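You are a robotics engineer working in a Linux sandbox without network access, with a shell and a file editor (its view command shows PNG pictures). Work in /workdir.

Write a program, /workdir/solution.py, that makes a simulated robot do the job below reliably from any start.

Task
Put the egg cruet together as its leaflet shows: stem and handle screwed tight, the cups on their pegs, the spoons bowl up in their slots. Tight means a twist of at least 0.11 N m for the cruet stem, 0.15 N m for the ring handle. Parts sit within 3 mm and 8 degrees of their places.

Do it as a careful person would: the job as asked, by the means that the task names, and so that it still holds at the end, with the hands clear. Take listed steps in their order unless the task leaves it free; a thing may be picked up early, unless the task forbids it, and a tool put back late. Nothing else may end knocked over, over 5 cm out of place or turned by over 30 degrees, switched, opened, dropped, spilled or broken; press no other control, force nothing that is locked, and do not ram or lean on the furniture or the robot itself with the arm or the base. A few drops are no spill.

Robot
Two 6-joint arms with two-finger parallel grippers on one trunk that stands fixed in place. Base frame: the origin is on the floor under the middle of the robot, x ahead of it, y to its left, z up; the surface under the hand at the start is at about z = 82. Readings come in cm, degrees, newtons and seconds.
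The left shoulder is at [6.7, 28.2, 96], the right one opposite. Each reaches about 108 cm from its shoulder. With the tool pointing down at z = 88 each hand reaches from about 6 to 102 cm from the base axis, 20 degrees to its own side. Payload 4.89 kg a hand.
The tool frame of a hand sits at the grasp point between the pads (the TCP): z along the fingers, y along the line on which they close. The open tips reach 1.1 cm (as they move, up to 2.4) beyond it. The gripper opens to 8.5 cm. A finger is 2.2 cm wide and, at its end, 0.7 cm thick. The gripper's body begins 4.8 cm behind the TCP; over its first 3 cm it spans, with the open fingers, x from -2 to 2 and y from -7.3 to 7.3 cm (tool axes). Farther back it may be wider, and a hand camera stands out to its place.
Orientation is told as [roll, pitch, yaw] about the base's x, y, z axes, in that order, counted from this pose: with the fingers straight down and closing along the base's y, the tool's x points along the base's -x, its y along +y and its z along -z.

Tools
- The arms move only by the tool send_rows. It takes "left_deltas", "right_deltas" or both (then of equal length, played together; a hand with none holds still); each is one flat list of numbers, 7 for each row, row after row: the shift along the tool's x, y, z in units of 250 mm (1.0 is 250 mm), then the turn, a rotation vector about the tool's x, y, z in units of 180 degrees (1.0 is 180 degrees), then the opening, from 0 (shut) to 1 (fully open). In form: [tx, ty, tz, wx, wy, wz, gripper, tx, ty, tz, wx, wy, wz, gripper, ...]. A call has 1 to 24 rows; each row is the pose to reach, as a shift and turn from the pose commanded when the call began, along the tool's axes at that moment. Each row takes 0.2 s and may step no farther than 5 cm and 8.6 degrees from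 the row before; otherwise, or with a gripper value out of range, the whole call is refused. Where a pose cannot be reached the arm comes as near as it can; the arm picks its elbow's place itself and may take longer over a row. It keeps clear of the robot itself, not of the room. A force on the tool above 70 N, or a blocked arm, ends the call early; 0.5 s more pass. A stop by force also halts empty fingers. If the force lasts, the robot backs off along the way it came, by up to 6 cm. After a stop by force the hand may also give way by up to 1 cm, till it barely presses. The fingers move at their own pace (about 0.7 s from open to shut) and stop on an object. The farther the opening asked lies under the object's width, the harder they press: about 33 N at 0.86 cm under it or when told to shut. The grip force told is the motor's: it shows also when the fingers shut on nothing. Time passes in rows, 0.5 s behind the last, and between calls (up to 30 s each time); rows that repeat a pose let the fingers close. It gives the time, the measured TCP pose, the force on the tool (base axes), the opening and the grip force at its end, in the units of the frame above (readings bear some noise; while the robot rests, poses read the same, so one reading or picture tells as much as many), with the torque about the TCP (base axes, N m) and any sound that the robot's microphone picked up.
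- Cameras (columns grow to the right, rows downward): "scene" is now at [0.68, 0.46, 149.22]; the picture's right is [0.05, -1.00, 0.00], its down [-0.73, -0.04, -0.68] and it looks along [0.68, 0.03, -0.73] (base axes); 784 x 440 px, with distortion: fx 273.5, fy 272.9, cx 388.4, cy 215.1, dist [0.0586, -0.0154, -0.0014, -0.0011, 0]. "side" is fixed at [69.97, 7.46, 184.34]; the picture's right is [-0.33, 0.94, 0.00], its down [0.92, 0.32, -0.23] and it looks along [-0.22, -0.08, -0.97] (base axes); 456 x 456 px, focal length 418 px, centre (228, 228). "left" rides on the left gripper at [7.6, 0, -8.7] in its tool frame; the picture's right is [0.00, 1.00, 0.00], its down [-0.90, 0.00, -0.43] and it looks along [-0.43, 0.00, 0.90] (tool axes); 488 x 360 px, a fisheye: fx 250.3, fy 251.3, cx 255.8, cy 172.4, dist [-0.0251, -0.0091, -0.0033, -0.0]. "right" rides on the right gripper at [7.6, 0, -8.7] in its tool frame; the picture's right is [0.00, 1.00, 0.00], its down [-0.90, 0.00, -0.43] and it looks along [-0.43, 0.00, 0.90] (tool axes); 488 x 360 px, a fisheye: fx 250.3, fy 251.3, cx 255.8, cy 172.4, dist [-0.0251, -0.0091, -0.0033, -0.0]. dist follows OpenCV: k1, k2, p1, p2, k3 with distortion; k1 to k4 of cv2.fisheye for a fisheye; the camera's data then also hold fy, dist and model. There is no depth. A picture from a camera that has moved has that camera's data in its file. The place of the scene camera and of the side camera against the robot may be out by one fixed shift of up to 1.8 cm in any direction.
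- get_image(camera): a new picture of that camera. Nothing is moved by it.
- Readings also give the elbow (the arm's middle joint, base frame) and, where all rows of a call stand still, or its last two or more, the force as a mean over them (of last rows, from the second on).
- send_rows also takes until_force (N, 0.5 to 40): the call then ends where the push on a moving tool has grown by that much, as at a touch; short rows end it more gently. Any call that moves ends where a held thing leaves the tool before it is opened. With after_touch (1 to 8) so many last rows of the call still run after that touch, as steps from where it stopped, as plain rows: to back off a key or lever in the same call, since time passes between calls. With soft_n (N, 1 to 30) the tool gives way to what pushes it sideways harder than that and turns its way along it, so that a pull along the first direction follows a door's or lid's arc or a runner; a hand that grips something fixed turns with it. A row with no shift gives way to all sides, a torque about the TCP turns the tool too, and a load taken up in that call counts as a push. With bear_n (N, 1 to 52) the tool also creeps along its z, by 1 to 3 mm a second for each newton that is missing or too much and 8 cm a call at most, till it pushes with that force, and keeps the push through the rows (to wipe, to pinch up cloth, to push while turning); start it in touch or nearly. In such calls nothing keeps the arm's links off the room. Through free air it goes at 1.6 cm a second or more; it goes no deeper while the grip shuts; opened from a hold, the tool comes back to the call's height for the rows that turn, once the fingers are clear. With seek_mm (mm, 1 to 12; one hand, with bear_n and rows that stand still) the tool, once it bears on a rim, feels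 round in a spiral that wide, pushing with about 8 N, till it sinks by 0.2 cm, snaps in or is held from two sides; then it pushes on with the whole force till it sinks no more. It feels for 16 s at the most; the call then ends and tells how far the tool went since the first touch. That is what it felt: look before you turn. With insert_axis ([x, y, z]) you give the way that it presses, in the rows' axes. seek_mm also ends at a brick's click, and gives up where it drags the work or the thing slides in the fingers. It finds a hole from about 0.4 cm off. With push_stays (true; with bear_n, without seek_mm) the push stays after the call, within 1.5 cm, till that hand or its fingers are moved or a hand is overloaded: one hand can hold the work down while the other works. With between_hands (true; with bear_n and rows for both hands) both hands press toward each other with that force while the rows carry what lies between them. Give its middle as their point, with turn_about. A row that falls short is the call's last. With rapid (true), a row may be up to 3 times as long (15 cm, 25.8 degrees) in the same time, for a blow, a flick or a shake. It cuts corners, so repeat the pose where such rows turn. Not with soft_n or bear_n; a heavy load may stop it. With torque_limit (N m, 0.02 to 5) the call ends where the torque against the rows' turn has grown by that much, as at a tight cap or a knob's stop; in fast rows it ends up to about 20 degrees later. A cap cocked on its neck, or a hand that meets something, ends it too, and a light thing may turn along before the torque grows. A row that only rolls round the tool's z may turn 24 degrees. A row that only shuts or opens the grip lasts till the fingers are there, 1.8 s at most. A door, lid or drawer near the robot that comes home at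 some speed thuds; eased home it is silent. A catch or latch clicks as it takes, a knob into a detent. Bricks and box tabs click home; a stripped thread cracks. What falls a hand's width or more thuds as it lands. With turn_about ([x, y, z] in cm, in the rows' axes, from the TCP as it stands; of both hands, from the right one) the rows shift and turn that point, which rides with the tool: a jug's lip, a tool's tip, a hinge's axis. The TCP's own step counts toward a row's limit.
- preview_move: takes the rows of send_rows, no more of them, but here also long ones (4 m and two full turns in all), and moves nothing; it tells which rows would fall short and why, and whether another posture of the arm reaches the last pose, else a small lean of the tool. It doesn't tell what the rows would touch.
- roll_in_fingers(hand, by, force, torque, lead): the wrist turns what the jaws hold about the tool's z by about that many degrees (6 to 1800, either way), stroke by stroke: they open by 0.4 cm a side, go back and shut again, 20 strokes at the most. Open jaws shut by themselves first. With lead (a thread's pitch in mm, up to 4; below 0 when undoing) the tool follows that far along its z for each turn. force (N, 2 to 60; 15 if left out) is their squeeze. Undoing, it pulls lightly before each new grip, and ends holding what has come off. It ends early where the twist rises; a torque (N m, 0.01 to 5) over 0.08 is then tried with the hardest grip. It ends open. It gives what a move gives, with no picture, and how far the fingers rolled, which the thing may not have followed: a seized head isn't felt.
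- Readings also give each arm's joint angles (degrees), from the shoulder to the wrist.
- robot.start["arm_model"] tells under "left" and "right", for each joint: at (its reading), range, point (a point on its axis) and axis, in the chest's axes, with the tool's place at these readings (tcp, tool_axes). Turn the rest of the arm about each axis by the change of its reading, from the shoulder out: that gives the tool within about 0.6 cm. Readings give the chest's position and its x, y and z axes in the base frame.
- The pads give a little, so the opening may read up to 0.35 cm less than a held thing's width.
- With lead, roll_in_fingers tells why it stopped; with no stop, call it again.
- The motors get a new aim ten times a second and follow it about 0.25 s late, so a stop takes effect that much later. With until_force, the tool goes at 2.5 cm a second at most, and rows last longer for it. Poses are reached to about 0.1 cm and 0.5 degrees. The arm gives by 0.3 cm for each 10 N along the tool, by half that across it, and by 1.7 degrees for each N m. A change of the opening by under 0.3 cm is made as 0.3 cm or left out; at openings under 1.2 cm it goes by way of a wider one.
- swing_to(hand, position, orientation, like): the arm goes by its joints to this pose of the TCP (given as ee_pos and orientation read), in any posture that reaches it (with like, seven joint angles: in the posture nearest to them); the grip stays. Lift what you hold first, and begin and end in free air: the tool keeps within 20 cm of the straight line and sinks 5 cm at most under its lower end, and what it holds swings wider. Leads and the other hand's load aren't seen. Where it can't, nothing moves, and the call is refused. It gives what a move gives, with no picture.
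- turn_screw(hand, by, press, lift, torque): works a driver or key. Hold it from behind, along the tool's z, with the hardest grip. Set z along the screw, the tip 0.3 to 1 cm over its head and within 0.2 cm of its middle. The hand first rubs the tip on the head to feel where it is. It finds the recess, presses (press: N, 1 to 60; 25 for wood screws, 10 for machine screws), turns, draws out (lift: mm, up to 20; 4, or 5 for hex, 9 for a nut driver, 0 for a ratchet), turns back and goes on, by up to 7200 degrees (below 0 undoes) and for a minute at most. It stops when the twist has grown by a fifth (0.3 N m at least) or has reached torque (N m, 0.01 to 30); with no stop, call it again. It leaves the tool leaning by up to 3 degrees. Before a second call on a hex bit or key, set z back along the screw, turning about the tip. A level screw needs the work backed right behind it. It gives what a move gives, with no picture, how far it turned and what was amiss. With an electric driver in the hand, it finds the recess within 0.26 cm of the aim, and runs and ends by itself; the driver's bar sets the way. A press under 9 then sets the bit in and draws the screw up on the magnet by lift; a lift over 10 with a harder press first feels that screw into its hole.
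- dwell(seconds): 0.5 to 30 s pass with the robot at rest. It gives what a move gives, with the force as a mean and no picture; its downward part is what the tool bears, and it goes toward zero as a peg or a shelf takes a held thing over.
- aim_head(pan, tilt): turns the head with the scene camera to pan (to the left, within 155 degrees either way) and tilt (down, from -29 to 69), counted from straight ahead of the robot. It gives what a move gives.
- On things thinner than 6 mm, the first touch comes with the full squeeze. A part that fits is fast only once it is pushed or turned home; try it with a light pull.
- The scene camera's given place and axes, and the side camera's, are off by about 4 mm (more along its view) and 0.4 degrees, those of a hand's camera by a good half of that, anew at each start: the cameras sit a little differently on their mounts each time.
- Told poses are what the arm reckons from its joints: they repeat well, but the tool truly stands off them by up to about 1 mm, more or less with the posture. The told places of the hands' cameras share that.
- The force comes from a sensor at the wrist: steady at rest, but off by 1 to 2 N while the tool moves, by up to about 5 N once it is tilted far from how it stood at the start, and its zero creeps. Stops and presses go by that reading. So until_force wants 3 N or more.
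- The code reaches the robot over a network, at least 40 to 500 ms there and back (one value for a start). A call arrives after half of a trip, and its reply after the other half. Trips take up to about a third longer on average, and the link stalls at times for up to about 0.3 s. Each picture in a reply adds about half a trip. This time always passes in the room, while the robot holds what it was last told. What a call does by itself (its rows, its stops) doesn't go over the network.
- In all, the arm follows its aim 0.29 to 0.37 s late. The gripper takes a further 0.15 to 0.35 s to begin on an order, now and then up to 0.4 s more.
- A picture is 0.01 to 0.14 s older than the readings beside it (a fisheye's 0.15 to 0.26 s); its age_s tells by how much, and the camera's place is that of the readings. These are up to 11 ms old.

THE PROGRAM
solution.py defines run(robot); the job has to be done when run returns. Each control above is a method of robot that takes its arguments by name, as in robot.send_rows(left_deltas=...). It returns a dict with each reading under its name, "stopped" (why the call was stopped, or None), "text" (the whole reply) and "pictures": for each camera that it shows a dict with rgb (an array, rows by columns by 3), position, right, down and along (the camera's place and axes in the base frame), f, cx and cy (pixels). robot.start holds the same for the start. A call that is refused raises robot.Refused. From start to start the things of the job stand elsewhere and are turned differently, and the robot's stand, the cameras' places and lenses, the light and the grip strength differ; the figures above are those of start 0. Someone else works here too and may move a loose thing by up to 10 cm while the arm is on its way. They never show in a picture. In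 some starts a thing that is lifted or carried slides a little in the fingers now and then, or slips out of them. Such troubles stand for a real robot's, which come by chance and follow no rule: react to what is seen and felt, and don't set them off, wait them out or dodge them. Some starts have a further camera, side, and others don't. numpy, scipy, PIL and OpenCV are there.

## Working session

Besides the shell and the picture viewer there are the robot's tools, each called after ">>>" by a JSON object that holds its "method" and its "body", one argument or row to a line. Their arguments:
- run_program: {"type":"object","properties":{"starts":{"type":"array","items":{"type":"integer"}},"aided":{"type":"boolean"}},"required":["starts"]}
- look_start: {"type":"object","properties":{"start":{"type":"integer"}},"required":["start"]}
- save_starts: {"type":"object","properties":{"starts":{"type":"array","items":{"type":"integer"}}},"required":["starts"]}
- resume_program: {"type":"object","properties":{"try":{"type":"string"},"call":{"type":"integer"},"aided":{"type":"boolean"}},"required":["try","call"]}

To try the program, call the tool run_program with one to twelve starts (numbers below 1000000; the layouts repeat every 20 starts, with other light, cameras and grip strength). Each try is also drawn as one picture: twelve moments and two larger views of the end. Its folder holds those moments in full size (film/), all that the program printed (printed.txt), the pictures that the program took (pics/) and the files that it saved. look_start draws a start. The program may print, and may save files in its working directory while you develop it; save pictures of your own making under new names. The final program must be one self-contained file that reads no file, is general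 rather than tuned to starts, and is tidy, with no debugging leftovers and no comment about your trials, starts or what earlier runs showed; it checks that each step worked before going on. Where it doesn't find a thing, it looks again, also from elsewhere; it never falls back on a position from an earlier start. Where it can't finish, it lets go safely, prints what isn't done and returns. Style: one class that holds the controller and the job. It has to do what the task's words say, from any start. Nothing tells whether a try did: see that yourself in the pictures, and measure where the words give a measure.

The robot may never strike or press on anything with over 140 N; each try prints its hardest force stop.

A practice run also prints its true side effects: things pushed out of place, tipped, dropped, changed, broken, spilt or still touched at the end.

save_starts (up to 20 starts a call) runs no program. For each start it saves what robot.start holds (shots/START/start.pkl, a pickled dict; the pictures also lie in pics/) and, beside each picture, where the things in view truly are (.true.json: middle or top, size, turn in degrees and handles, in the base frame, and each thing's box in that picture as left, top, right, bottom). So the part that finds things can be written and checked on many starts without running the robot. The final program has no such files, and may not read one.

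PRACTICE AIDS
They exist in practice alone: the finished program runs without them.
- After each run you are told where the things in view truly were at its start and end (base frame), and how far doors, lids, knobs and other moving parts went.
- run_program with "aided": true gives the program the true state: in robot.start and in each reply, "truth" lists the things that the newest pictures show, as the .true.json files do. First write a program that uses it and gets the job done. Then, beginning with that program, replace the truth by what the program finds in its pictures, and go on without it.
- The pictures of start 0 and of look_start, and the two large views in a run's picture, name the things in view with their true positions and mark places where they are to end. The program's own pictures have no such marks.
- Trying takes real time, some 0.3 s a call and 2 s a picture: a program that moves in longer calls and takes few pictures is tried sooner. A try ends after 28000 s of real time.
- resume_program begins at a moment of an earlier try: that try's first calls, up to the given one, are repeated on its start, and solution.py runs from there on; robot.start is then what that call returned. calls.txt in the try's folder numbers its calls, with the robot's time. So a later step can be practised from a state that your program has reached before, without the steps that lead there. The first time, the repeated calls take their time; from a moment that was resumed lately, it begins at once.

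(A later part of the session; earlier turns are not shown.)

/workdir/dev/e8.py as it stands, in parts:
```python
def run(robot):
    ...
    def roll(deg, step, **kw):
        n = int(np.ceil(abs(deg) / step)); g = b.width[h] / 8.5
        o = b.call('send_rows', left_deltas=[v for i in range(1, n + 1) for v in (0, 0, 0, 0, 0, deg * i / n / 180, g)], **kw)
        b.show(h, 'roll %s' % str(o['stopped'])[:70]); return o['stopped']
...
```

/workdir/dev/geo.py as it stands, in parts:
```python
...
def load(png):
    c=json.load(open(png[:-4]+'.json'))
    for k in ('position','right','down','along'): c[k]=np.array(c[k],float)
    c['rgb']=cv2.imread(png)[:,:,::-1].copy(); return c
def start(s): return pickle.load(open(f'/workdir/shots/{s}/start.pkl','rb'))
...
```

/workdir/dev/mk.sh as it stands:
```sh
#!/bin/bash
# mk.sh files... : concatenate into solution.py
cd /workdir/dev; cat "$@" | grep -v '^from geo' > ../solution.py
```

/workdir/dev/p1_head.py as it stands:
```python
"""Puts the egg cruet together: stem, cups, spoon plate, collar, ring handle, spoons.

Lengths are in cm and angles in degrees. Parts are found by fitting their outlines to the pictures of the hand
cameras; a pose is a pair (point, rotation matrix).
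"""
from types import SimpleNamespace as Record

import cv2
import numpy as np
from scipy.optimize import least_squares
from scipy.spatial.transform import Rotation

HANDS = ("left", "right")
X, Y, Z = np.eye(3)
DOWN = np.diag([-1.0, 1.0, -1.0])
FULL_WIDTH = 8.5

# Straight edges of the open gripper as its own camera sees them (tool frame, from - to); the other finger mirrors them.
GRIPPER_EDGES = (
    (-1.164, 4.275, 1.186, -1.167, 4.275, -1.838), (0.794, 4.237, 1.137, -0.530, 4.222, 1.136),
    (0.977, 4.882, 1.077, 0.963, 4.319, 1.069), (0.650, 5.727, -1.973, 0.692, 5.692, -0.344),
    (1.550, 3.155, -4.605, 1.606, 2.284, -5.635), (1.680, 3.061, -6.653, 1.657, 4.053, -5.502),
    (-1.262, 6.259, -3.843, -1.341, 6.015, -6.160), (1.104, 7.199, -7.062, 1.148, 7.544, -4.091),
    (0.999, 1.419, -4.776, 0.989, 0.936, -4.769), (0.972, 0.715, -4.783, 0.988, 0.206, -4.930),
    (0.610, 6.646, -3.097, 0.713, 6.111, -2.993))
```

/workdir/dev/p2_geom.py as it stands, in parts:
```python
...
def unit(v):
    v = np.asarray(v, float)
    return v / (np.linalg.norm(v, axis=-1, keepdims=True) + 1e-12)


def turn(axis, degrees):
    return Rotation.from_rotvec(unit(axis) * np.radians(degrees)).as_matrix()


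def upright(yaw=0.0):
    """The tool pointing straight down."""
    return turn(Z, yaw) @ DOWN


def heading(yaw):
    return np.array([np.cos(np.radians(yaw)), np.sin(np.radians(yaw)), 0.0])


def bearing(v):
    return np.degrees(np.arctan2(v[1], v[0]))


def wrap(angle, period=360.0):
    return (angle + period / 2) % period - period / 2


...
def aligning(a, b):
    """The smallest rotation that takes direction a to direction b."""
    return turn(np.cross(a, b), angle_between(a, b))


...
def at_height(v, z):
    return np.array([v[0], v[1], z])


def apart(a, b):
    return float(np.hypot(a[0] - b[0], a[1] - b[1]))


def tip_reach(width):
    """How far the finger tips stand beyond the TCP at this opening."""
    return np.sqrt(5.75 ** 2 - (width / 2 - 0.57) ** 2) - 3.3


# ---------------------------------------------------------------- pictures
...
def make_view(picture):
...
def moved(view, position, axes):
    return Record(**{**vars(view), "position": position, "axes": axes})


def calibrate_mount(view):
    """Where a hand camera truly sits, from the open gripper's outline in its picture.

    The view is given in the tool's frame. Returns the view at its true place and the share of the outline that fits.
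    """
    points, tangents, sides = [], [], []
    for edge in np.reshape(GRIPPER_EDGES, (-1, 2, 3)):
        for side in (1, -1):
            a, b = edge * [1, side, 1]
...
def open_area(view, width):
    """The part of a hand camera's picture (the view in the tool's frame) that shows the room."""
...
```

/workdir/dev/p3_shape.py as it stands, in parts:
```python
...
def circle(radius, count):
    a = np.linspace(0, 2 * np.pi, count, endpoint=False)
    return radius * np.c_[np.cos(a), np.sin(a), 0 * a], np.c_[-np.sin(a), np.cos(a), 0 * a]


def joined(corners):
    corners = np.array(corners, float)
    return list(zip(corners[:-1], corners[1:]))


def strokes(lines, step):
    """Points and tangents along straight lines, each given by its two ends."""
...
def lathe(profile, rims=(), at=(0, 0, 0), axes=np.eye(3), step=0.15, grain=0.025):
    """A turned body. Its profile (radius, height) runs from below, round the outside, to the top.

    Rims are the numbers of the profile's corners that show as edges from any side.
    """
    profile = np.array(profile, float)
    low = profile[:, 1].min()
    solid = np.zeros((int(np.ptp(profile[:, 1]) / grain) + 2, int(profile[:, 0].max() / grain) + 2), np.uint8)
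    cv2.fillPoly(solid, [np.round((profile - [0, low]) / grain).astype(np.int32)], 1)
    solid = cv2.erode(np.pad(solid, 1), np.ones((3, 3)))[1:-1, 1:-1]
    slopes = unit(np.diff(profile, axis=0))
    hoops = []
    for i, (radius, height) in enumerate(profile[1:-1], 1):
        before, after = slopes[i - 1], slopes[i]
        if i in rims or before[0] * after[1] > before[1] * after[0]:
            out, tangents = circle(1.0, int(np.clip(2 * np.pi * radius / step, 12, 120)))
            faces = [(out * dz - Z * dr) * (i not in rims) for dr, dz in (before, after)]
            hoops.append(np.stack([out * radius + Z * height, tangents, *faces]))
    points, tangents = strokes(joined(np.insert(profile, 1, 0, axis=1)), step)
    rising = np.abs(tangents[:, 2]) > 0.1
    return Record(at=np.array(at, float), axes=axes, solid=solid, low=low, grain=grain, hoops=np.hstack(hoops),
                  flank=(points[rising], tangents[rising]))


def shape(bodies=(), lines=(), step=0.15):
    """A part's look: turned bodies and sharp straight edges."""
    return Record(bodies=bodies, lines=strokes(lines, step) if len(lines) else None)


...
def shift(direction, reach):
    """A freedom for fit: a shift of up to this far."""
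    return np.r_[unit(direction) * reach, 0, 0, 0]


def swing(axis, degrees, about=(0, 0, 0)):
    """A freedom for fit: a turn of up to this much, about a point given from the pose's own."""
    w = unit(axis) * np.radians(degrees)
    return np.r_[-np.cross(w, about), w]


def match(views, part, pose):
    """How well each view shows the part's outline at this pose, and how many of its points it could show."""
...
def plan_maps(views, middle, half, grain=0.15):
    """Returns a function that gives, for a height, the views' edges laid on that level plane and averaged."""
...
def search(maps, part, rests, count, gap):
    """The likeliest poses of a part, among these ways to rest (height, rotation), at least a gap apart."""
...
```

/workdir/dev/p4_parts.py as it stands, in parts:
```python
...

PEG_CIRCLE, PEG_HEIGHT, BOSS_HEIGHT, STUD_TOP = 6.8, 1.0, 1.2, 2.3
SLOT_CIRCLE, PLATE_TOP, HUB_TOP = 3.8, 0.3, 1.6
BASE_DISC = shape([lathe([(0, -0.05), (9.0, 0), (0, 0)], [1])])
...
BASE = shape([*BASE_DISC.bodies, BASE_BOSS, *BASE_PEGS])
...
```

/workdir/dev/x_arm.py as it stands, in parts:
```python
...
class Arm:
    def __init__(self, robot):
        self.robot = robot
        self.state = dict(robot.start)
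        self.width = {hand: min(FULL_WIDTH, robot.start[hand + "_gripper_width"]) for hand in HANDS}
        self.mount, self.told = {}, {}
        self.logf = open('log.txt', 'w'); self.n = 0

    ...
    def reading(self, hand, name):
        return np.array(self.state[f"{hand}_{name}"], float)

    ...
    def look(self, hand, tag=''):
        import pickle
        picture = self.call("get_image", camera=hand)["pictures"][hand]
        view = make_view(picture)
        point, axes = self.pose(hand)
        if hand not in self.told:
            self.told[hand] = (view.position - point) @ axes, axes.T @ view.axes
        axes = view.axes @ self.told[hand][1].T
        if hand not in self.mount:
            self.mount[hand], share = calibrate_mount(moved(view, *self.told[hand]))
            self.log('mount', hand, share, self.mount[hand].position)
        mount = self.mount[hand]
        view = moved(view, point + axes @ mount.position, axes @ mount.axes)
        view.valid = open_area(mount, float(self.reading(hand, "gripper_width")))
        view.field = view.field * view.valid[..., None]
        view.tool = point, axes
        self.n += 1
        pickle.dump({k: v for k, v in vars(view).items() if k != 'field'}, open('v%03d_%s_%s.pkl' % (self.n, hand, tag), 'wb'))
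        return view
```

```bash
cd /workdir/dev; cat > t12.py <<'E'
from off import *
base=pickle.load(open('base.pkl','rb'))
def candidates(pics):
    views=[make_view(pics[k]) for k in ('scene','left','right')]
    out=[]
    for v in views[:1]:
        maps=plan_maps([v],(68,0),(42,65),0.3)
        out+=search(maps,BASE_DISC,[(83.3,np.eye(3))],3,6)
    return out
for s in range(40):
    t=time.time(); S=start(s); c=candidates(S['pictures'])
    print(s,' '.join('%.2f[%.1f]'%(sc,apart(p[0],base[s%20])) for p,sc in c),round(time.time()-t,2), S['left_ee_pos'],S['right_ee_pos'],S['left_orientation'] if any(S['left_orientation']) else '', S['head pan, tilt'])
E
python3 t12.py
```

```text
0 0.75[0.8] 0.23[18.2] 0.22[21.9] 0.13 [61.15, 31.53, 115.83] [54.46, -13.24, 106.83]  [2.8, 46.9]
1 0.60[0.6] 0.22[81.8] 0.22[57.5] 0.09 [46.79, 7.46, 114.96] [59.97, -32.99, 110.71]  [-11.5, 46.5]
2 0.46[2.9] 0.22[25.4] 0.21[54.1] 0.09 [58.45, 14.85, 111.97] [57.12, -32.06, 113.37]  [-5.7, 44.9]
3 0.57[0.4] 0.25[21.6] 0.21[54.3] 0.09 [47.08, 5.84, 115.19] [60.36, -42.5, 113.06]  [-21.8, 46.7]
4 0.63[1.3] 0.25[22.1] 0.24[22.6] 0.09 [50.98, 23.19, 111.2] [51.63, -21.76, 106.83] [0.0, 0.1, -0.1] [-10.2, 47.1]
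5 0.77[0.3] 0.23[22.7] 0.20[18.1] 0.09 [53.87, 28.52, 106.8] [52.88, -18.68, 110.5] [0.1, 0.0, -0.2] [-2.6, 48.7]
6 0.64[1.1] 0.24[22.2] 0.24[25.3] 0.11 [51.06, 23.05, 113.42] [58.21, -23.63, 110.05] [0.0, 0.0, 0.1] [-2.6, 46.3]
7 0.52[2.9] 0.25[23.6] 0.23[23.2] 0.1 [50.25, 24.86, 116.08] [58.64, -25.07, 107.72]  [-6.1, 41.3]
8 0.75[0.5] 0.20[56.4] 0.20[21.2] 0.09 [48.97, 27.18, 112.53] [50.74, -23.89, 112.02] [0.0, 0.0, -0.1] [-4.6, 47.8]
9 0.67[0.7] 0.31[22.2] 0.22[22.5] 0.09 [58.04, 29.86, 114.58] [55.82, -25.17, 113.97] [0.3, 0.0, -0.1] [-2.2, 46.3]
10 0.63[1.0] 0.24[21.8] 0.22[23.0] 0.1 [54.69, 12.37, 110.49] [63.22, -36.55, 106.82]  [-17.1, 46.7]
11 0.77[0.9] 0.28[21.1] 0.22[22.4] 0.1 [68.32, 28.45, 106.34] [53.35, -17.22, 115.13]  [-4.0, 47.4]
12 0.68[1.7] 0.28[23.5] 0.25[22.9] 0.11 [59.32, 31.51, 107.35] [58.41, -21.72, 107.68]  [0.6, 45.1]
13 0.61[1.3] 0.27[23.2] 0.25[23.2] 0.11 [59.22, 20.99, 110.08] [53.21, -17.66, 111.13]  [-4.3, 44.7]
14 0.62[1.0] 0.28[21.2] 0.23[23.2] 0.1 [52.71, 19.1, 114.37] [54.99, -22.25, 113.42] [0.0, 0.0, -0.1] [-7.6, 41.3]
15 0.55[1.7] 0.24[21.0] 0.24[46.2] 0.11 [62.88, 31.02, 108.18] [55.4, -24.19, 117.14]  [-6.6, 40.7]
16 0.69[0.6] 0.22[83.7] 0.21[53.9] 0.11 [47.31, 3.52, 111.15] [51.81, -50.41, 115.14]  [-21.5, 48.6]
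17 0.62[1.9] 0.24[20.4] 0.23[24.0] 0.11 [55.18, 28.01, 108.2] [50.6, -24.14, 115.7] [-0.1, 0.0, 0.1] [-0.2, 44.4]
18 0.79[0.6] 0.23[58.8] 0.22[31.3] 0.11 [54.59, 12.9, 113.18] [51.84, -32.47, 111.05] [-0.1, 0.0, 0.0] [-12.5, 48.2]
19 0.60[2.8] 0.27[23.4] 0.26[24.7] 0.1 [53.84, 37.3, 109.02] [53.97, -15.1, 112.73] [0.0, 0.1, -0.1] [-0.3, 45.9]
20 0.63[2.6] 0.26[23.8] 0.24[22.0] 0.09 [63.58, 37.71, 108.88] [53.79, -15.75, 115.65] [0.0, 0.0, -0.1] [0.2, 46.9]
21 0.69[0.6] 0.22[81.6] 0.21[56.4] 0.09 [54.74, 12.01, 106.53] [48.08, -28.95, 114.37] [0.0, 0.1, 0.0] [-16.8, 45.8]
22 0.59[1.4] 0.22[23.7] 0.21[21.2] 0.1 [52.34, 19.99, 116.94] [50.33, -24.76, 113.09] [0.0, 0.1, 0.1] [-4.2, 46.1]
23 0.57[1.3] 0.24[21.8] 0.22[25.1] 0.11 [54.95, 11.01, 108.29] [55.54, -38.21, 111.7] [0.1, 0.0, 0.0] [-21.2, 45.4]
24 0.65[1.2] 0.27[22.8] 0.25[20.3] 0.11 [59.89, 28.54, 115.37] [62.9, -21.58, 110.59] [0.0, 0.0, -0.1] [-5.1, 44.9]
25 0.72[1.5] 0.23[23.7] 0.23[22.7] 0.09 [56.18, 23.72, 115.9] [61.13, -23.12, 113.9]  [-7.5, 49.6]
26 0.71[0.7] 0.24[21.7] 0.24[25.4] 0.09 [52.62, 19.33, 114.34] [65.68, -25.22, 106.39]  [-6.5, 46.5]
27 0.55[2.5] 0.22[21.4] 0.22[48.9] 0.09 [50.44, 24.39, 114.0] [53.63, -16.34, 112.93]  [-3.2, 42.1]
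28 0.82[0.8] 0.23[31.5] 0.21[21.7] 0.1 [55.36, 25.89, 113.26] [61.34, -27.13, 110.57] [0.0, 0.0, 0.1] [-5.1, 47.3]
29 0.74[1.7] 0.28[21.4] 0.22[23.2] 0.12 [54.3, 24.81, 110.95] [53.71, -16.07, 115.14] [0.0, -0.1, 0.0] [0.4, 45.7]
30 0.63[0.8] 0.24[21.0] 0.21[81.3] 0.14 [55.28, 8.99, 108.08] [54.6, -33.81, 117.22] [0.0, -0.1, 0.0] [-9.5, 47.6]
31 0.75[1.4] 0.29[22.2] 0.21[23.2] 0.13 [49.63, 26.02, 110.67] [51.78, -21.39, 112.78]  [-6.2, 47.3]
32 0.54[1.1] 0.26[23.8] 0.25[23.0] 0.11 [59.64, 37.26, 107.32] [53.62, -16.46, 116.43]  [-0.3, 45.6]
33 0.63[1.2] 0.24[22.1] 0.19[20.3] 0.09 [59.04, 23.2, 109.84] [53.53, -16.65, 110.36]  [-5.7, 44.6]
34 0.62[0.7] 0.26[21.5] 0.26[23.7] 0.09 [62.29, 26.87, 108.92] [52.34, -20.13, 116.35] [0.1, -0.1, 0.0] [-4.9, 40.3]
35 0.45[2.1] 0.27[22.2] 0.23[27.1] 0.11 [50.74, 23.8, 108.56] [60.45, -26.47, 107.64]  [-5.7, 40.9]
36 0.68[0.3] 0.24[19.9] 0.23[23.3] 0.09 [55.8, 5.56, 107.42] [55.02, -39.49, 111.66] [0.2, 0.0, 0.1] [-16.9, 47.6]
37 0.62[1.5] 0.26[22.0] 0.24[22.7] 0.14 [56.3, 20.58, 115.36] [52.34, -20.07, 110.23]  [-2.8, 45.3]
38 0.69[1.9] 0.23[21.3] 0.20[54.5] 0.14 [58.67, 25.01, 107.02] [61.96, -29.11, 109.4]  [-10.0, 47.6]
39 0.57[1.7] 0.28[23.4] 0.26[24.3] 0.13 [60.41, 27.37, 106.6] [53.02, -18.26, 116.62] [0.0, 0.0, -0.1] [3.8, 44.9]
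```

```bash
cd /workdir/dev; python3 - <<'E'
import re
s=open('p1_head.py').read()
s=s.replace("from scipy.optimize import least_squares\n","from scipy.optimize import least_squares\nfrom scipy.spatial import cKDTree\n")
s=s.replace("FULL_WIDTH = 8.5\n","""FULL_WIDTH = 8.5
TABLE = 82.0
SIDE = {"left": 1, "right": -1}
SHOULDER = {hand: np.array([6.0, 42.0 * SIDE[hand], 96.0]) for hand in HANDS}
CAMERA, GAZE = np.array([7.6, 0.0, -8.7]), np.array([-0.43, 0.0, 0.903])
""")
open('p1_head.py','w').write(s)
s=open('p2_geom.py').read()
s=s.replace('''def upright(yaw=0.0):
    """The tool pointing straight down."""
    return turn(Z, yaw) @ DOWN
''','''def pointing(yaw, lean=0.0):
    """The tool pointing down, its fingers leaning ahead by this much."""
    return turn(Z, yaw) @ turn(Y, -lean) @ DOWN
''')
s=s.replace('''def tip_reach(width):
    """How far the finger tips stand beyond the TCP at this opening."""
    return np.sqrt(5.75 ** 2 - (width / 2 - 0.57) ** 2) - 3.3

''','''def compose(a, b):
    return a[0] + a[1] @ b[0], a[1] @ b[1]


def inverse(pose):
    return -pose[0] @ pose[1], pose[1].T


def place(pose, points):
    return pose[0] + points @ pose[1].T


def raised(pose, by):
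    return pose[0] + by * Z, pose[1]


def backed(pose, by):
    return pose[0] - by * pose[1][:, 2], pose[1]


# ---------------------------------------------------------------- the arms' build

def tip_reach(width):
    """How far the finger tips stand beyond the TCP at this opening."""
    return np.sqrt(5.75 ** 2 - (width / 2 - 0.57) ** 2) - 3.3


def posture(hand, pose):
    """How the arm stands at this tool pose: its reach to spare, pan, roll, and the places of its wrist's joints."""
    point, axes = pose
    wrist = point - 24.2 * axes[:, 2] - SHOULDER[hand]
    pan = bearing(wrist) + SIDE[hand] * np.degrees(np.arcsin(13.4 / max(np.hypot(*wrist[:2]), 13.4)))
    across = heading(pan + 90)
    link = unit(np.cross(axes[:, 2], across))
    joints = np.array([wrist, wrist - 10.0 * link, wrist - 10.0 * link - across * (wrist @ across)])
    return Record(spare=81.7 - np.linalg.norm(joints[2]), pan=pan, joints=joints + SHOULDER[hand],
                  roll=bearing([-link @ axes[:, 0], -link @ axes[:, 1]]))


def lean_and_yaw(hand, pose):
    """The tool's lean as a rotation vector, and its yaw counted so that it follows the wrist's roll."""
    lean = aligning(-Z, pose[1][:, 2])
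    pan = posture(hand, pose).pan
    return Rotation.from_matrix(lean).as_rotvec(), pan + wrap(bearing(-lean.T @ pose[1][:, 0]) - pan)


def between(hand, start, end, step, swivel):
    """The poses of a straight move, in steps of at most this length and angle."""
    (lean0, yaw0), (lean1, yaw1) = lean_and_yaw(hand, start), lean_and_yaw(hand, end)
    turning = np.hypot(np.degrees(np.linalg.norm(lean1 - lean0)), yaw1 - yaw0)
    count = max(1, int(np.ceil(max(np.linalg.norm(end[0] - start[0]) / step, turning / swivel))))
    return [(start[0] + (end[0] - start[0]) * s,
             Rotation.from_rotvec(lean0 + (lean1 - lean0) * s).as_matrix() @ pointing(yaw0 + (yaw1 - yaw0) * s))
            for s in np.arange(1, count + 1) / count]


def gripper_gap(points, width):
    """How near points in the tool's frame come to the gripper at this opening."""
    pad, tip = width / 2, tip_reach(max(width - 1.5, 1.0))
    boxes = np.array([(-1.1, 1.1, pad, pad + 0.9, tip - 1.2, tip), (-1.1, 1.1, pad, pad + 1.15, tip - 2.4, tip - 1.2),
                      (-1.1, 1.1, pad, pad + 1.5, tip - 4.1, tip - 2.4), (-1.85, 1.85, 0.7, pad + 1.4, -8.3, tip - 4.1),
                      (-1.35, 1.35, pad, pad + 3.4, -8.5, tip - 4.0), (-1.8, 1.8, 0, 2.6, -8.5, -4.8),
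                      (-3.75, 3.75, 0, 2.0, -20, -7.8), (-2.0, 2.0, 0, 3.75, -20, -7.8), (-3.1, 3.1, 0, 3.1, -20, -7.8),
                      (0, 10.0, 0, 1.3, -11.3, -8.1)])
    points = np.c_[points[:, 0], np.abs(points[:, 1]), points[:, 2]][:, None]
    return np.linalg.norm(np.clip(points, boxes[:, ::2], boxes[:, 1::2]) - points, axis=2).min(initial=9.0)

''')
open('p2_geom.py','w').write(s)
s=open('p3_shape.py').read()
s=s.replace('''    return Record(at=np.array(at, float), axes=axes, solid=solid, low=low, grain=grain, hoops=np.hstack(hoops),
                  flank=(points[rising], tangents[rising]))
''','''    skin = np.vstack([circle(radius, int(16 * radius) + 1)[0] + Z * height
                      for radius, height in [*profile, *strokes(joined(profile), 0.5)[0]]])
    return Record(at=np.array(at, float), axes=axes, solid=solid, low=low, grain=grain, hoops=np.hstack(hoops),
                  flank=(points[rising], tangents[rising]), skin=at + skin @ axes.T)
''')
s=s.replace('''    """A part's look: turned bodies and sharp straight edges."""
    return Record(bodies=bodies, lines=strokes(lines, step) if len(lines) else None)
''','''    """A part's look, from turned bodies and sharp straight edges; its skin is a cloud of points on it."""
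    lines = strokes(lines, step) if len(lines) else None
    skin = np.vstack([body.skin for body in bodies] or [lines[0]])
    return Record(bodies=bodies, lines=lines, skin=skin[np.unique(np.round(skin / 0.3), axis=0, return_index=True)[1]])
''')
open('p3_shape.py','w').write(s)
E
cat > p5_arm.py <<'E'


class Setback(Exception):
    """A step did not go as planned; the job can go on after a new look."""


class Cruet:
    def __init__(self, robot):
        self.robot = robot
        self.state = dict(robot.start)
        self.opening = dict.fromkeys(HANDS, FULL_WIDTH)
        self.told, self.mount, self.base = {}, {}, {}
        self.busy = None
        self.bench = None
        self.fixtures = np.zeros((1, 3))
        self.parts = []

    # ------------------------------------------------------------ moving

    def call(self, control, **arguments):
        reply = getattr(self.robot, control)(**arguments)
        self.state.update(reply)
        return reply

    def reading(self, hand, name):
        return np.array(self.state[f"{hand}_{name}"], float)

    def pose(self, hand):
        turned = Rotation.from_euler("xyz", self.reading(hand, "orientation"), degrees=True)
        return self.reading(hand, "ee_pos"), turned.as_matrix() @ DOWN

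    def play(self, hand, poses, **options):
        """Sends poses as rows. Tells whether one of the given stops ended them."""
        point, axes = self.pose(hand)
        rows = [[*((p - point) @ axes / 25), *(Rotation.from_matrix(axes.T @ a).as_rotvec() / np.pi),
                 self.opening[hand] / FULL_WIDTH] for p, a in poses]
        stopped = self.call("send_rows", **{hand + "_deltas": np.ravel(rows).tolist()}, **options)["stopped"]
        if stopped and (not options or "left the tool" in stopped):
            raise Setback(stopped)
        return bool(stopped)

    def move(self, hand, *goals, step=4.5, swivel=7.5, **options):
        """Goes straight from goal to goal. Tells whether one of the given stops ended the move."""
        poses = [self.pose(hand)]
        for goal in goals:
            poses += between(hand, poses[-1], goal, step, swivel) + [goal]
        return any(self.play(hand, poses[first:first + 24], **options) for first in range(1, len(poses), 24))

    def grip(self, hand, width):
        self.opening[hand] = width
        self.play(hand, [self.pose(hand)])
        return float(self.reading(hand, "gripper_width"))

    def room(self, without=None):
        """All that stands in the way, as points."""
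        clouds = [place(part.pose, part.kind.look.skin) for part in self.parts if part is not without]
        return cKDTree(np.vstack([self.fixtures, self.fence(), *clouds]))

    def fence(self):
        """The bounds of the work place: the bench is taken behind the parts and beyond the board."""
        if self.bench is None:
            return np.zeros((0, 3))
        known = np.vstack([np.zeros((1, 3))] + [place(compose(inverse(self.bench), part.pose), part.kind.look.skin)
                                                for part in self.parts])
        wall = []
        for y in np.arange(-60.0, 60.0):
            x = max(9.5, known[np.abs(known[:, 1] - y) < 7, 0].max(initial=0) + 0.6)
            wall += [(x + (0.5 * z if z > 9 else 0), y, z) for z in range(30)]
        return place(self.bench, np.array(wall + [(x, y, 5) for x in range(-16, 10) for y in range(45, 60)]))

    def clearance(self, room, hand, pose, width, load=None):
        """How near the hand, its wrist and its load (points in the tool's frame) come to anything."""
        arm = posture(hand, pose)
        if arm.spare < 0.7 or abs(arm.roll) > 168:
            return -1.0
        near = room.data[room.query_ball_point(backed(pose, 8)[0], 14)]
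        gaps = [gripper_gap(place(inverse(pose), near), width), room.query(arm.joints)[0].min() - 7.0,
                arm.joints[:, 2].min() - 8.0 - TABLE, place(pose, CAMERA)[2] - 4.0 - TABLE]
        if load is not None:
            load = place(pose, load)
            gaps += [room.query(load, distance_upper_bound=3.0)[0].min(), load[:, 2].min() - TABLE - 0.9]
        return min(gaps)

    def route(self, hand, goal, room, width, load=None):
        """The corners of a short and clear way to a goal: straight, over things or round their front."""
        start = self.pose(hand)
        ways = [[goal]]
        for rise in (0, 2.5, 5, 8, 12, 17, 23):
            height = max(start[0][2], goal[0][2]) + rise
            ends = [(at_height(point, height), axes) for point, axes in (start, goal)]
            ways.append([*ends, goal])
            if self.bench is not None:
                ahead = self.bench[1][:, 0]
                front = [(point - ahead * max((point - self.bench[0]) @ ahead + 19, 0), axes) for point, axes in ends]
                ways.append([ends[0], *front, ends[1], goal])
        least = min(1.0, *(self.clearance(room, hand, pose, width, load) - 0.1 for pose in (start, goal)))
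        best, best_cost = None, np.inf
        for way in ways:
            legs = [(a, b) for a, b in zip([start, *way], way)
                    if np.linalg.norm(a[0] - b[0]) > 0.2 or not np.allclose(a[1], b[1], atol=0.01)] or [(start, goal)]
            cost = sum(np.linalg.norm(a[0] - b[0]) + 3 for a, b in legs)
            for pose in (pose for a, b in legs for pose in between(hand, a, b, 1.5, 8.0)):
                if cost >= best_cost:
                    break
                gap = self.clearance(room, hand, pose, width, load)
                cost += 8 * max(0.0, 2.0 - gap) if gap >= least else np.inf
            if cost < best_cost:
                best, best_cost = [b for a, b in legs], cost
        return best

    def travel(self, hand, goal, opening=None, held=None, hold=None):
        """Goes to a goal by a clear way, with the fingers going to this opening or with a part in this hold."""
        if self.busy != hand:
            other = HANDS[1 - HANDS.index(hand)]
            self.busy = other
            self.park(other)
            self.busy = hand
        width = max(float(self.reading(hand, "gripper_width")), opening or 0.0)
        load = place(inverse(hold), held.kind.look.skin[::3]) if held else None
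        way = self.route(hand, goal, self.room(held), width, load)
        if way is None:
            raise Setback(f"no clear way for the {hand} hand")
        self.opening[hand] = opening or self.opening[hand]
        self.move(hand, *way)

    def park(self, hand):
        self.travel(hand, (SHOULDER[hand] + [36, 18 * SIDE[hand], 16], pointing(0)))

    # ------------------------------------------------------------ looking

    def look(self, hand):
        """A picture of a hand's camera, at the camera's true place, with the gripper left out."""
        view = make_view(self.call("get_image", camera=hand)["pictures"][hand])
        point, axes = self.pose(hand)
        told = self.told.setdefault(hand, compose(inverse((point, axes)), (view.position, view.axes)))
        tool = point, view.axes @ told[1].T
        if hand not in self.mount or self.mount[hand].share < 0.7:
            self.calibrate(hand, moved(view, *told))
        mount = self.mount[hand]
        view = moved(view, *compose(tool, (mount.position, mount.axes)))
        return masked(view, open_area(mount, float(self.reading(hand, "gripper_width"))))

    def calibrate(self, hand, view):
        if self.reading(hand, "gripper_width") > FULL_WIDTH - 0.1:
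            mount, mount.share = calibrate_mount(view)
            if hand not in self.mount or mount.share > self.mount[hand].share:
                self.mount[hand] = mount

    def observe(self, hand, spot, distance, yaws, opening=FULL_WIDTH):
        """Pictures of a spot from about this far, from those of these sides that the hand can get to."""
        room, views = self.room(), []
        for yaw in yaws:
            for lean, extra in ((0, 0), (0, 4), (12, 0), (12, 4), (0, 8), (25, 4), (12, 9), (25, 10), (35, 8)):
                axes = pointing(yaw, lean)
                pose = spot - axes @ (CAMERA + (distance + extra) * GAZE), axes
                if posture(hand, pose).spare > 1.5 and self.clearance(room, hand, pose, opening) > 2.0:
                    self.travel(hand, pose, opening)
                    views.append(self.look(hand))
                    break
        return views

    def find_base(self):
        """Finds the base with the head's camera, then measures it with each hand."""
        pan, tilt = self.state["head pan, tilt"]
        for aside in (0, 20, -20, 45, -45):
            if aside:
                self.call("aim_head", pan=pan + aside, tilt=tilt)
            scene = make_view(self.call("get_image", camera="scene")["pictures"]["scene"])
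            maps = plan_maps([scene], (68, 0), (42, 65), 0.3)
            (point, _), score = search(maps, BASE_DISC, [(TABLE + BASE_HEIGHT, np.eye(3))], 1, 6)[0]
            if score > 0.33 and all(self.measure_base(hand, point) for hand in ("right", "left")):
                return
        raise Setback("the base is not to be seen")

    def measure_base(self, hand, near):
        self.observe(hand, at_height(near - 22 * X, TABLE), 30, [0])
        views = self.observe(hand, near, 26, [-60, 0, 60])
        if len(views) < 2:
            return False
        pose = search(plan_maps(views, near, (15, 15)), BASE_DISC, [(near[2], np.eye(3))], 1, 6)[0][0]
        pose = fit(views, BASE_DISC, pose, [shift(X, 0.5), shift(Y, 0.5), shift(Z, 0.5)])[0]
        pose = max((fit(views, BASE, (pose[0], turn(Z, yaw)), [swing(Z, 5)], (1,)) for yaw in range(0, 60, 10)),
                   key=lambda found: found[1])[0]
        pose, score = fit(views, BASE, pose, [shift(X, 0.2), shift(Y, 0.2), shift(Z, 0.3), swing(Z, 2)])
        self.base[hand] = pose
        self.bench = at_height(pose[0], TABLE), turn(Z, wrap(bearing(pose[1][:, 0]) - 30, 60))
        return score > 0.4
E
python3 - <<'E'
s=open('/workdir/dev/p2_geom.py').read()
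s=s.replace('''def calibrate_mount(view):''','''def masked(view, valid):
    """The view with only this part of its picture left."""
    return Record(**{**vars(view), "valid": view.valid * valid, "field": view.field * valid[..., None]})


def calibrate_mount(view):''')
open('/workdir/dev/p2_geom.py','w').write(s)
s=open('/workdir/dev/p4_parts.py').read()
s=s.replace("PEG_CIRCLE, PEG_HEIGHT, BOSS_HEIGHT, STUD_TOP = 6.8, 1.0, 1.2, 2.3","BASE_HEIGHT, PEG_CIRCLE, PEG_HEIGHT, BOSS_HEIGHT, STUD_TOP = 1.4, 6.8, 1.0, 1.2, 2.3")
open('/workdir/dev/p4_parts.py','w').write(s)
E
cat > dbg.py <<'E'


# ---------------------------------------------------------------- DEV ONLY
import pickle, traceback, time, functools
np.set_printoptions(suppress=True, precision=2, linewidth=220)
_log = open('log.txt', 'w')
_depth = [0]; _n = [0]


def log(*a):
    print(' ' * _depth[0] + ' '.join(str(x) for x in a), file=_log, flush=True)


def brief(v):
    if isinstance(v, tuple) and len(v) == 2 and isinstance(v[1], np.ndarray) and v[1].shape == (3, 3):
        return '<%s z%s x%s>' % (v[0], v[1][:, 2], v[1][:, 0])
    if isinstance(v, Record):
        if hasattr(v, 'rgb'): return 'view%s' % getattr(v, 'n', '')
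        if hasattr(v, 'kind') and hasattr(v, 'pose'): return '%s@%s' % (v.kind.name, brief(v.pose))
        if hasattr(v, 'name'): return v.name
        return '{' + ' '.join('%s=%s' % (k, brief(x)) for k, x in vars(v).items()) + '}'
    if isinstance(v, (list, tuple)): return '[' + ','.join(brief(x) for x in v[:6]) + (',..%d' % len(v) if len(v) > 6 else '') + ']'
    if isinstance(v, float): return '%.2f' % v
    if isinstance(v, np.ndarray) and v.size > 9: return 'array'
    return str(v)[:90]


def _trace(name):
    f = getattr(Cruet, name)
    def g(self, *a, **k):
        log('>', name, 't=%.0f' % self.state['t'], *map(brief, a), *('%s=%s' % (x, brief(y)) for x, y in k.items())); _depth[0] += 1
        try:
            r = f(self, *a, **k)
        except Exception as e:
            log('!!', name, type(e).__name__, str(e)[:200])
            if not isinstance(e, Setback) and not hasattr(e, 'seen'): e.seen = 1; log(traceback.format_exc())
            raise
        finally:
            _depth[0] -= 1
        if r is not None: log(' =', brief(r))
        return r
    setattr(Cruet, name, g)


def _wrap():
    call, look = Cruet.call, Cruet.look
    def call2(self, control, **a):
        r = call(self, control, **a)
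        h = next((k[:-7] for k in a if k.endswith('_deltas')), None)
        if h:
            o = {k: v for k, v in a.items() if not k.endswith('_deltas')}
            log('. t=%.1f %s n=%d %s' % (r['t'], h[0], len(a[h + '_deltas']) // 7, o or ''), r[h + '_ee_pos'], r[h + '_orientation'], 'F', r[h + '_wrist_force'], 'Tz', r[h + '_ft_torque'][2], 'w', r[h + '_gripper_width'], ('STOP ' + r['stopped'][:150]) if r['stopped'] else '')
        for l in r['text'].split('\n'):
            if any(w in l.lower() for w in ('thud', 'crack', 'click', 'sound', 'short', 'first touch')): log('. TEXT', l[:200])
        return r
    def look2(self, hand):
        v = look(self, hand); _n[0] += 1; v.n = _n[0]
        d = {k: x for k, x in vars(v).items() if k not in ('field', 'valid')}
        d.update(valid=np.packbits(v.valid > 0.5), tool=self.pose(hand), hand=hand, truth=self.state.get('truth'), t=self.state['t'], width=self.state[hand + '_gripper_width'])
        d['rgb'] = cv2.imencode('.png', v.rgb)[1]
        pickle.dump(d, open('v%03d.pkl' % v.n, 'wb')); log('. view', v.n, hand, 'share %.2f' % self.mount[hand].share if v.n < 12 else '')
        return v
    Cruet.call, Cruet.look = call2, look2
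    for name, f in list(vars(Cruet).items()):
        if callable(f) and name not in QUIET and not name.startswith('_'): _trace(name)
    global fit
    fit0 = fit
    def fit(views, part, pose, freedoms, scales=(1.0, 0.3, 0.1)):
        r = fit0(views, part, pose, freedoms, scales)
        if len(scales) > 2: log('. fit', brief(views), brief(r[0]), 'moved', r[0][0] - pose[0], 'score %.2f' % r[1], match(views, part, r[0])[0])
        return r


QUIET = {'call', 'reading', 'pose', 'play', 'move', 'grip', 'room', 'fence', 'clearance', 'route', 'look', 'calibrate', 'strain', 'seats', 'travel', 'park', 'holds', 'seat_of'}
_wrap()
E
cat > e10.py <<'E'


def run(robot):
    c = Cruet(robot); pickle.dump(robot.start.get('truth'), open('truth.pkl', 'wb'))
    c.find_base()
    for hand in ('left', 'right'):
        s = SIDE[hand]
        for y, yaws in ((21, [-55 * s, 0, 55 * s]), (33, [55 * s, 0, -55 * s])):
            c.observe(hand, place(c.bench, np.array([-1.0, y * s, 3.0])), 30, yaws)
    print('t', c.state['t'], [round(m.share, 2) for m in c.mount.values()])
E
./mk.sh p1_head.py p2_geom.py p3_shape.py p4_parts.py p5_arm.py dbg.py e10.py; cd /tmp && python3 -c "
import sys; sys.path.insert(0,'/workdir'); import solution as s
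for k in ('CUP','STEM','PLATE','COLLAR','HANDLE','SPOON','BASE'): print(k,len(getattr(s,k).skin))"; rm -rf /workdir/__pycache__; python3 -c "
import pickle; print(list(pickle.load(open('/workdir/shots/0/start.pkl','rb'))))"
```

```text
CUP 684
STEM 417
PLATE 1007
COLLAR 126
HANDLE 368
SPOON 72
BASE 1765
['stopped', 'text', 't', 'left_ee_pos', 'left_orientation', 'left_wrist_force', 'left_ft_torque', 'left_gripper_width', 'left_grasp_force', 'left_joint angles', 'left_elbow', 'right_ee_pos', 'right_orientation', 'right_wrist_force', 'right_ft_torque', 'right_gripper_width', 'right_grasp_force', 'right_joint angles', 'right_elbow', 'chest position', 'chest axes', 'head pan, tilt', 'pictures', 'arm_model']
```

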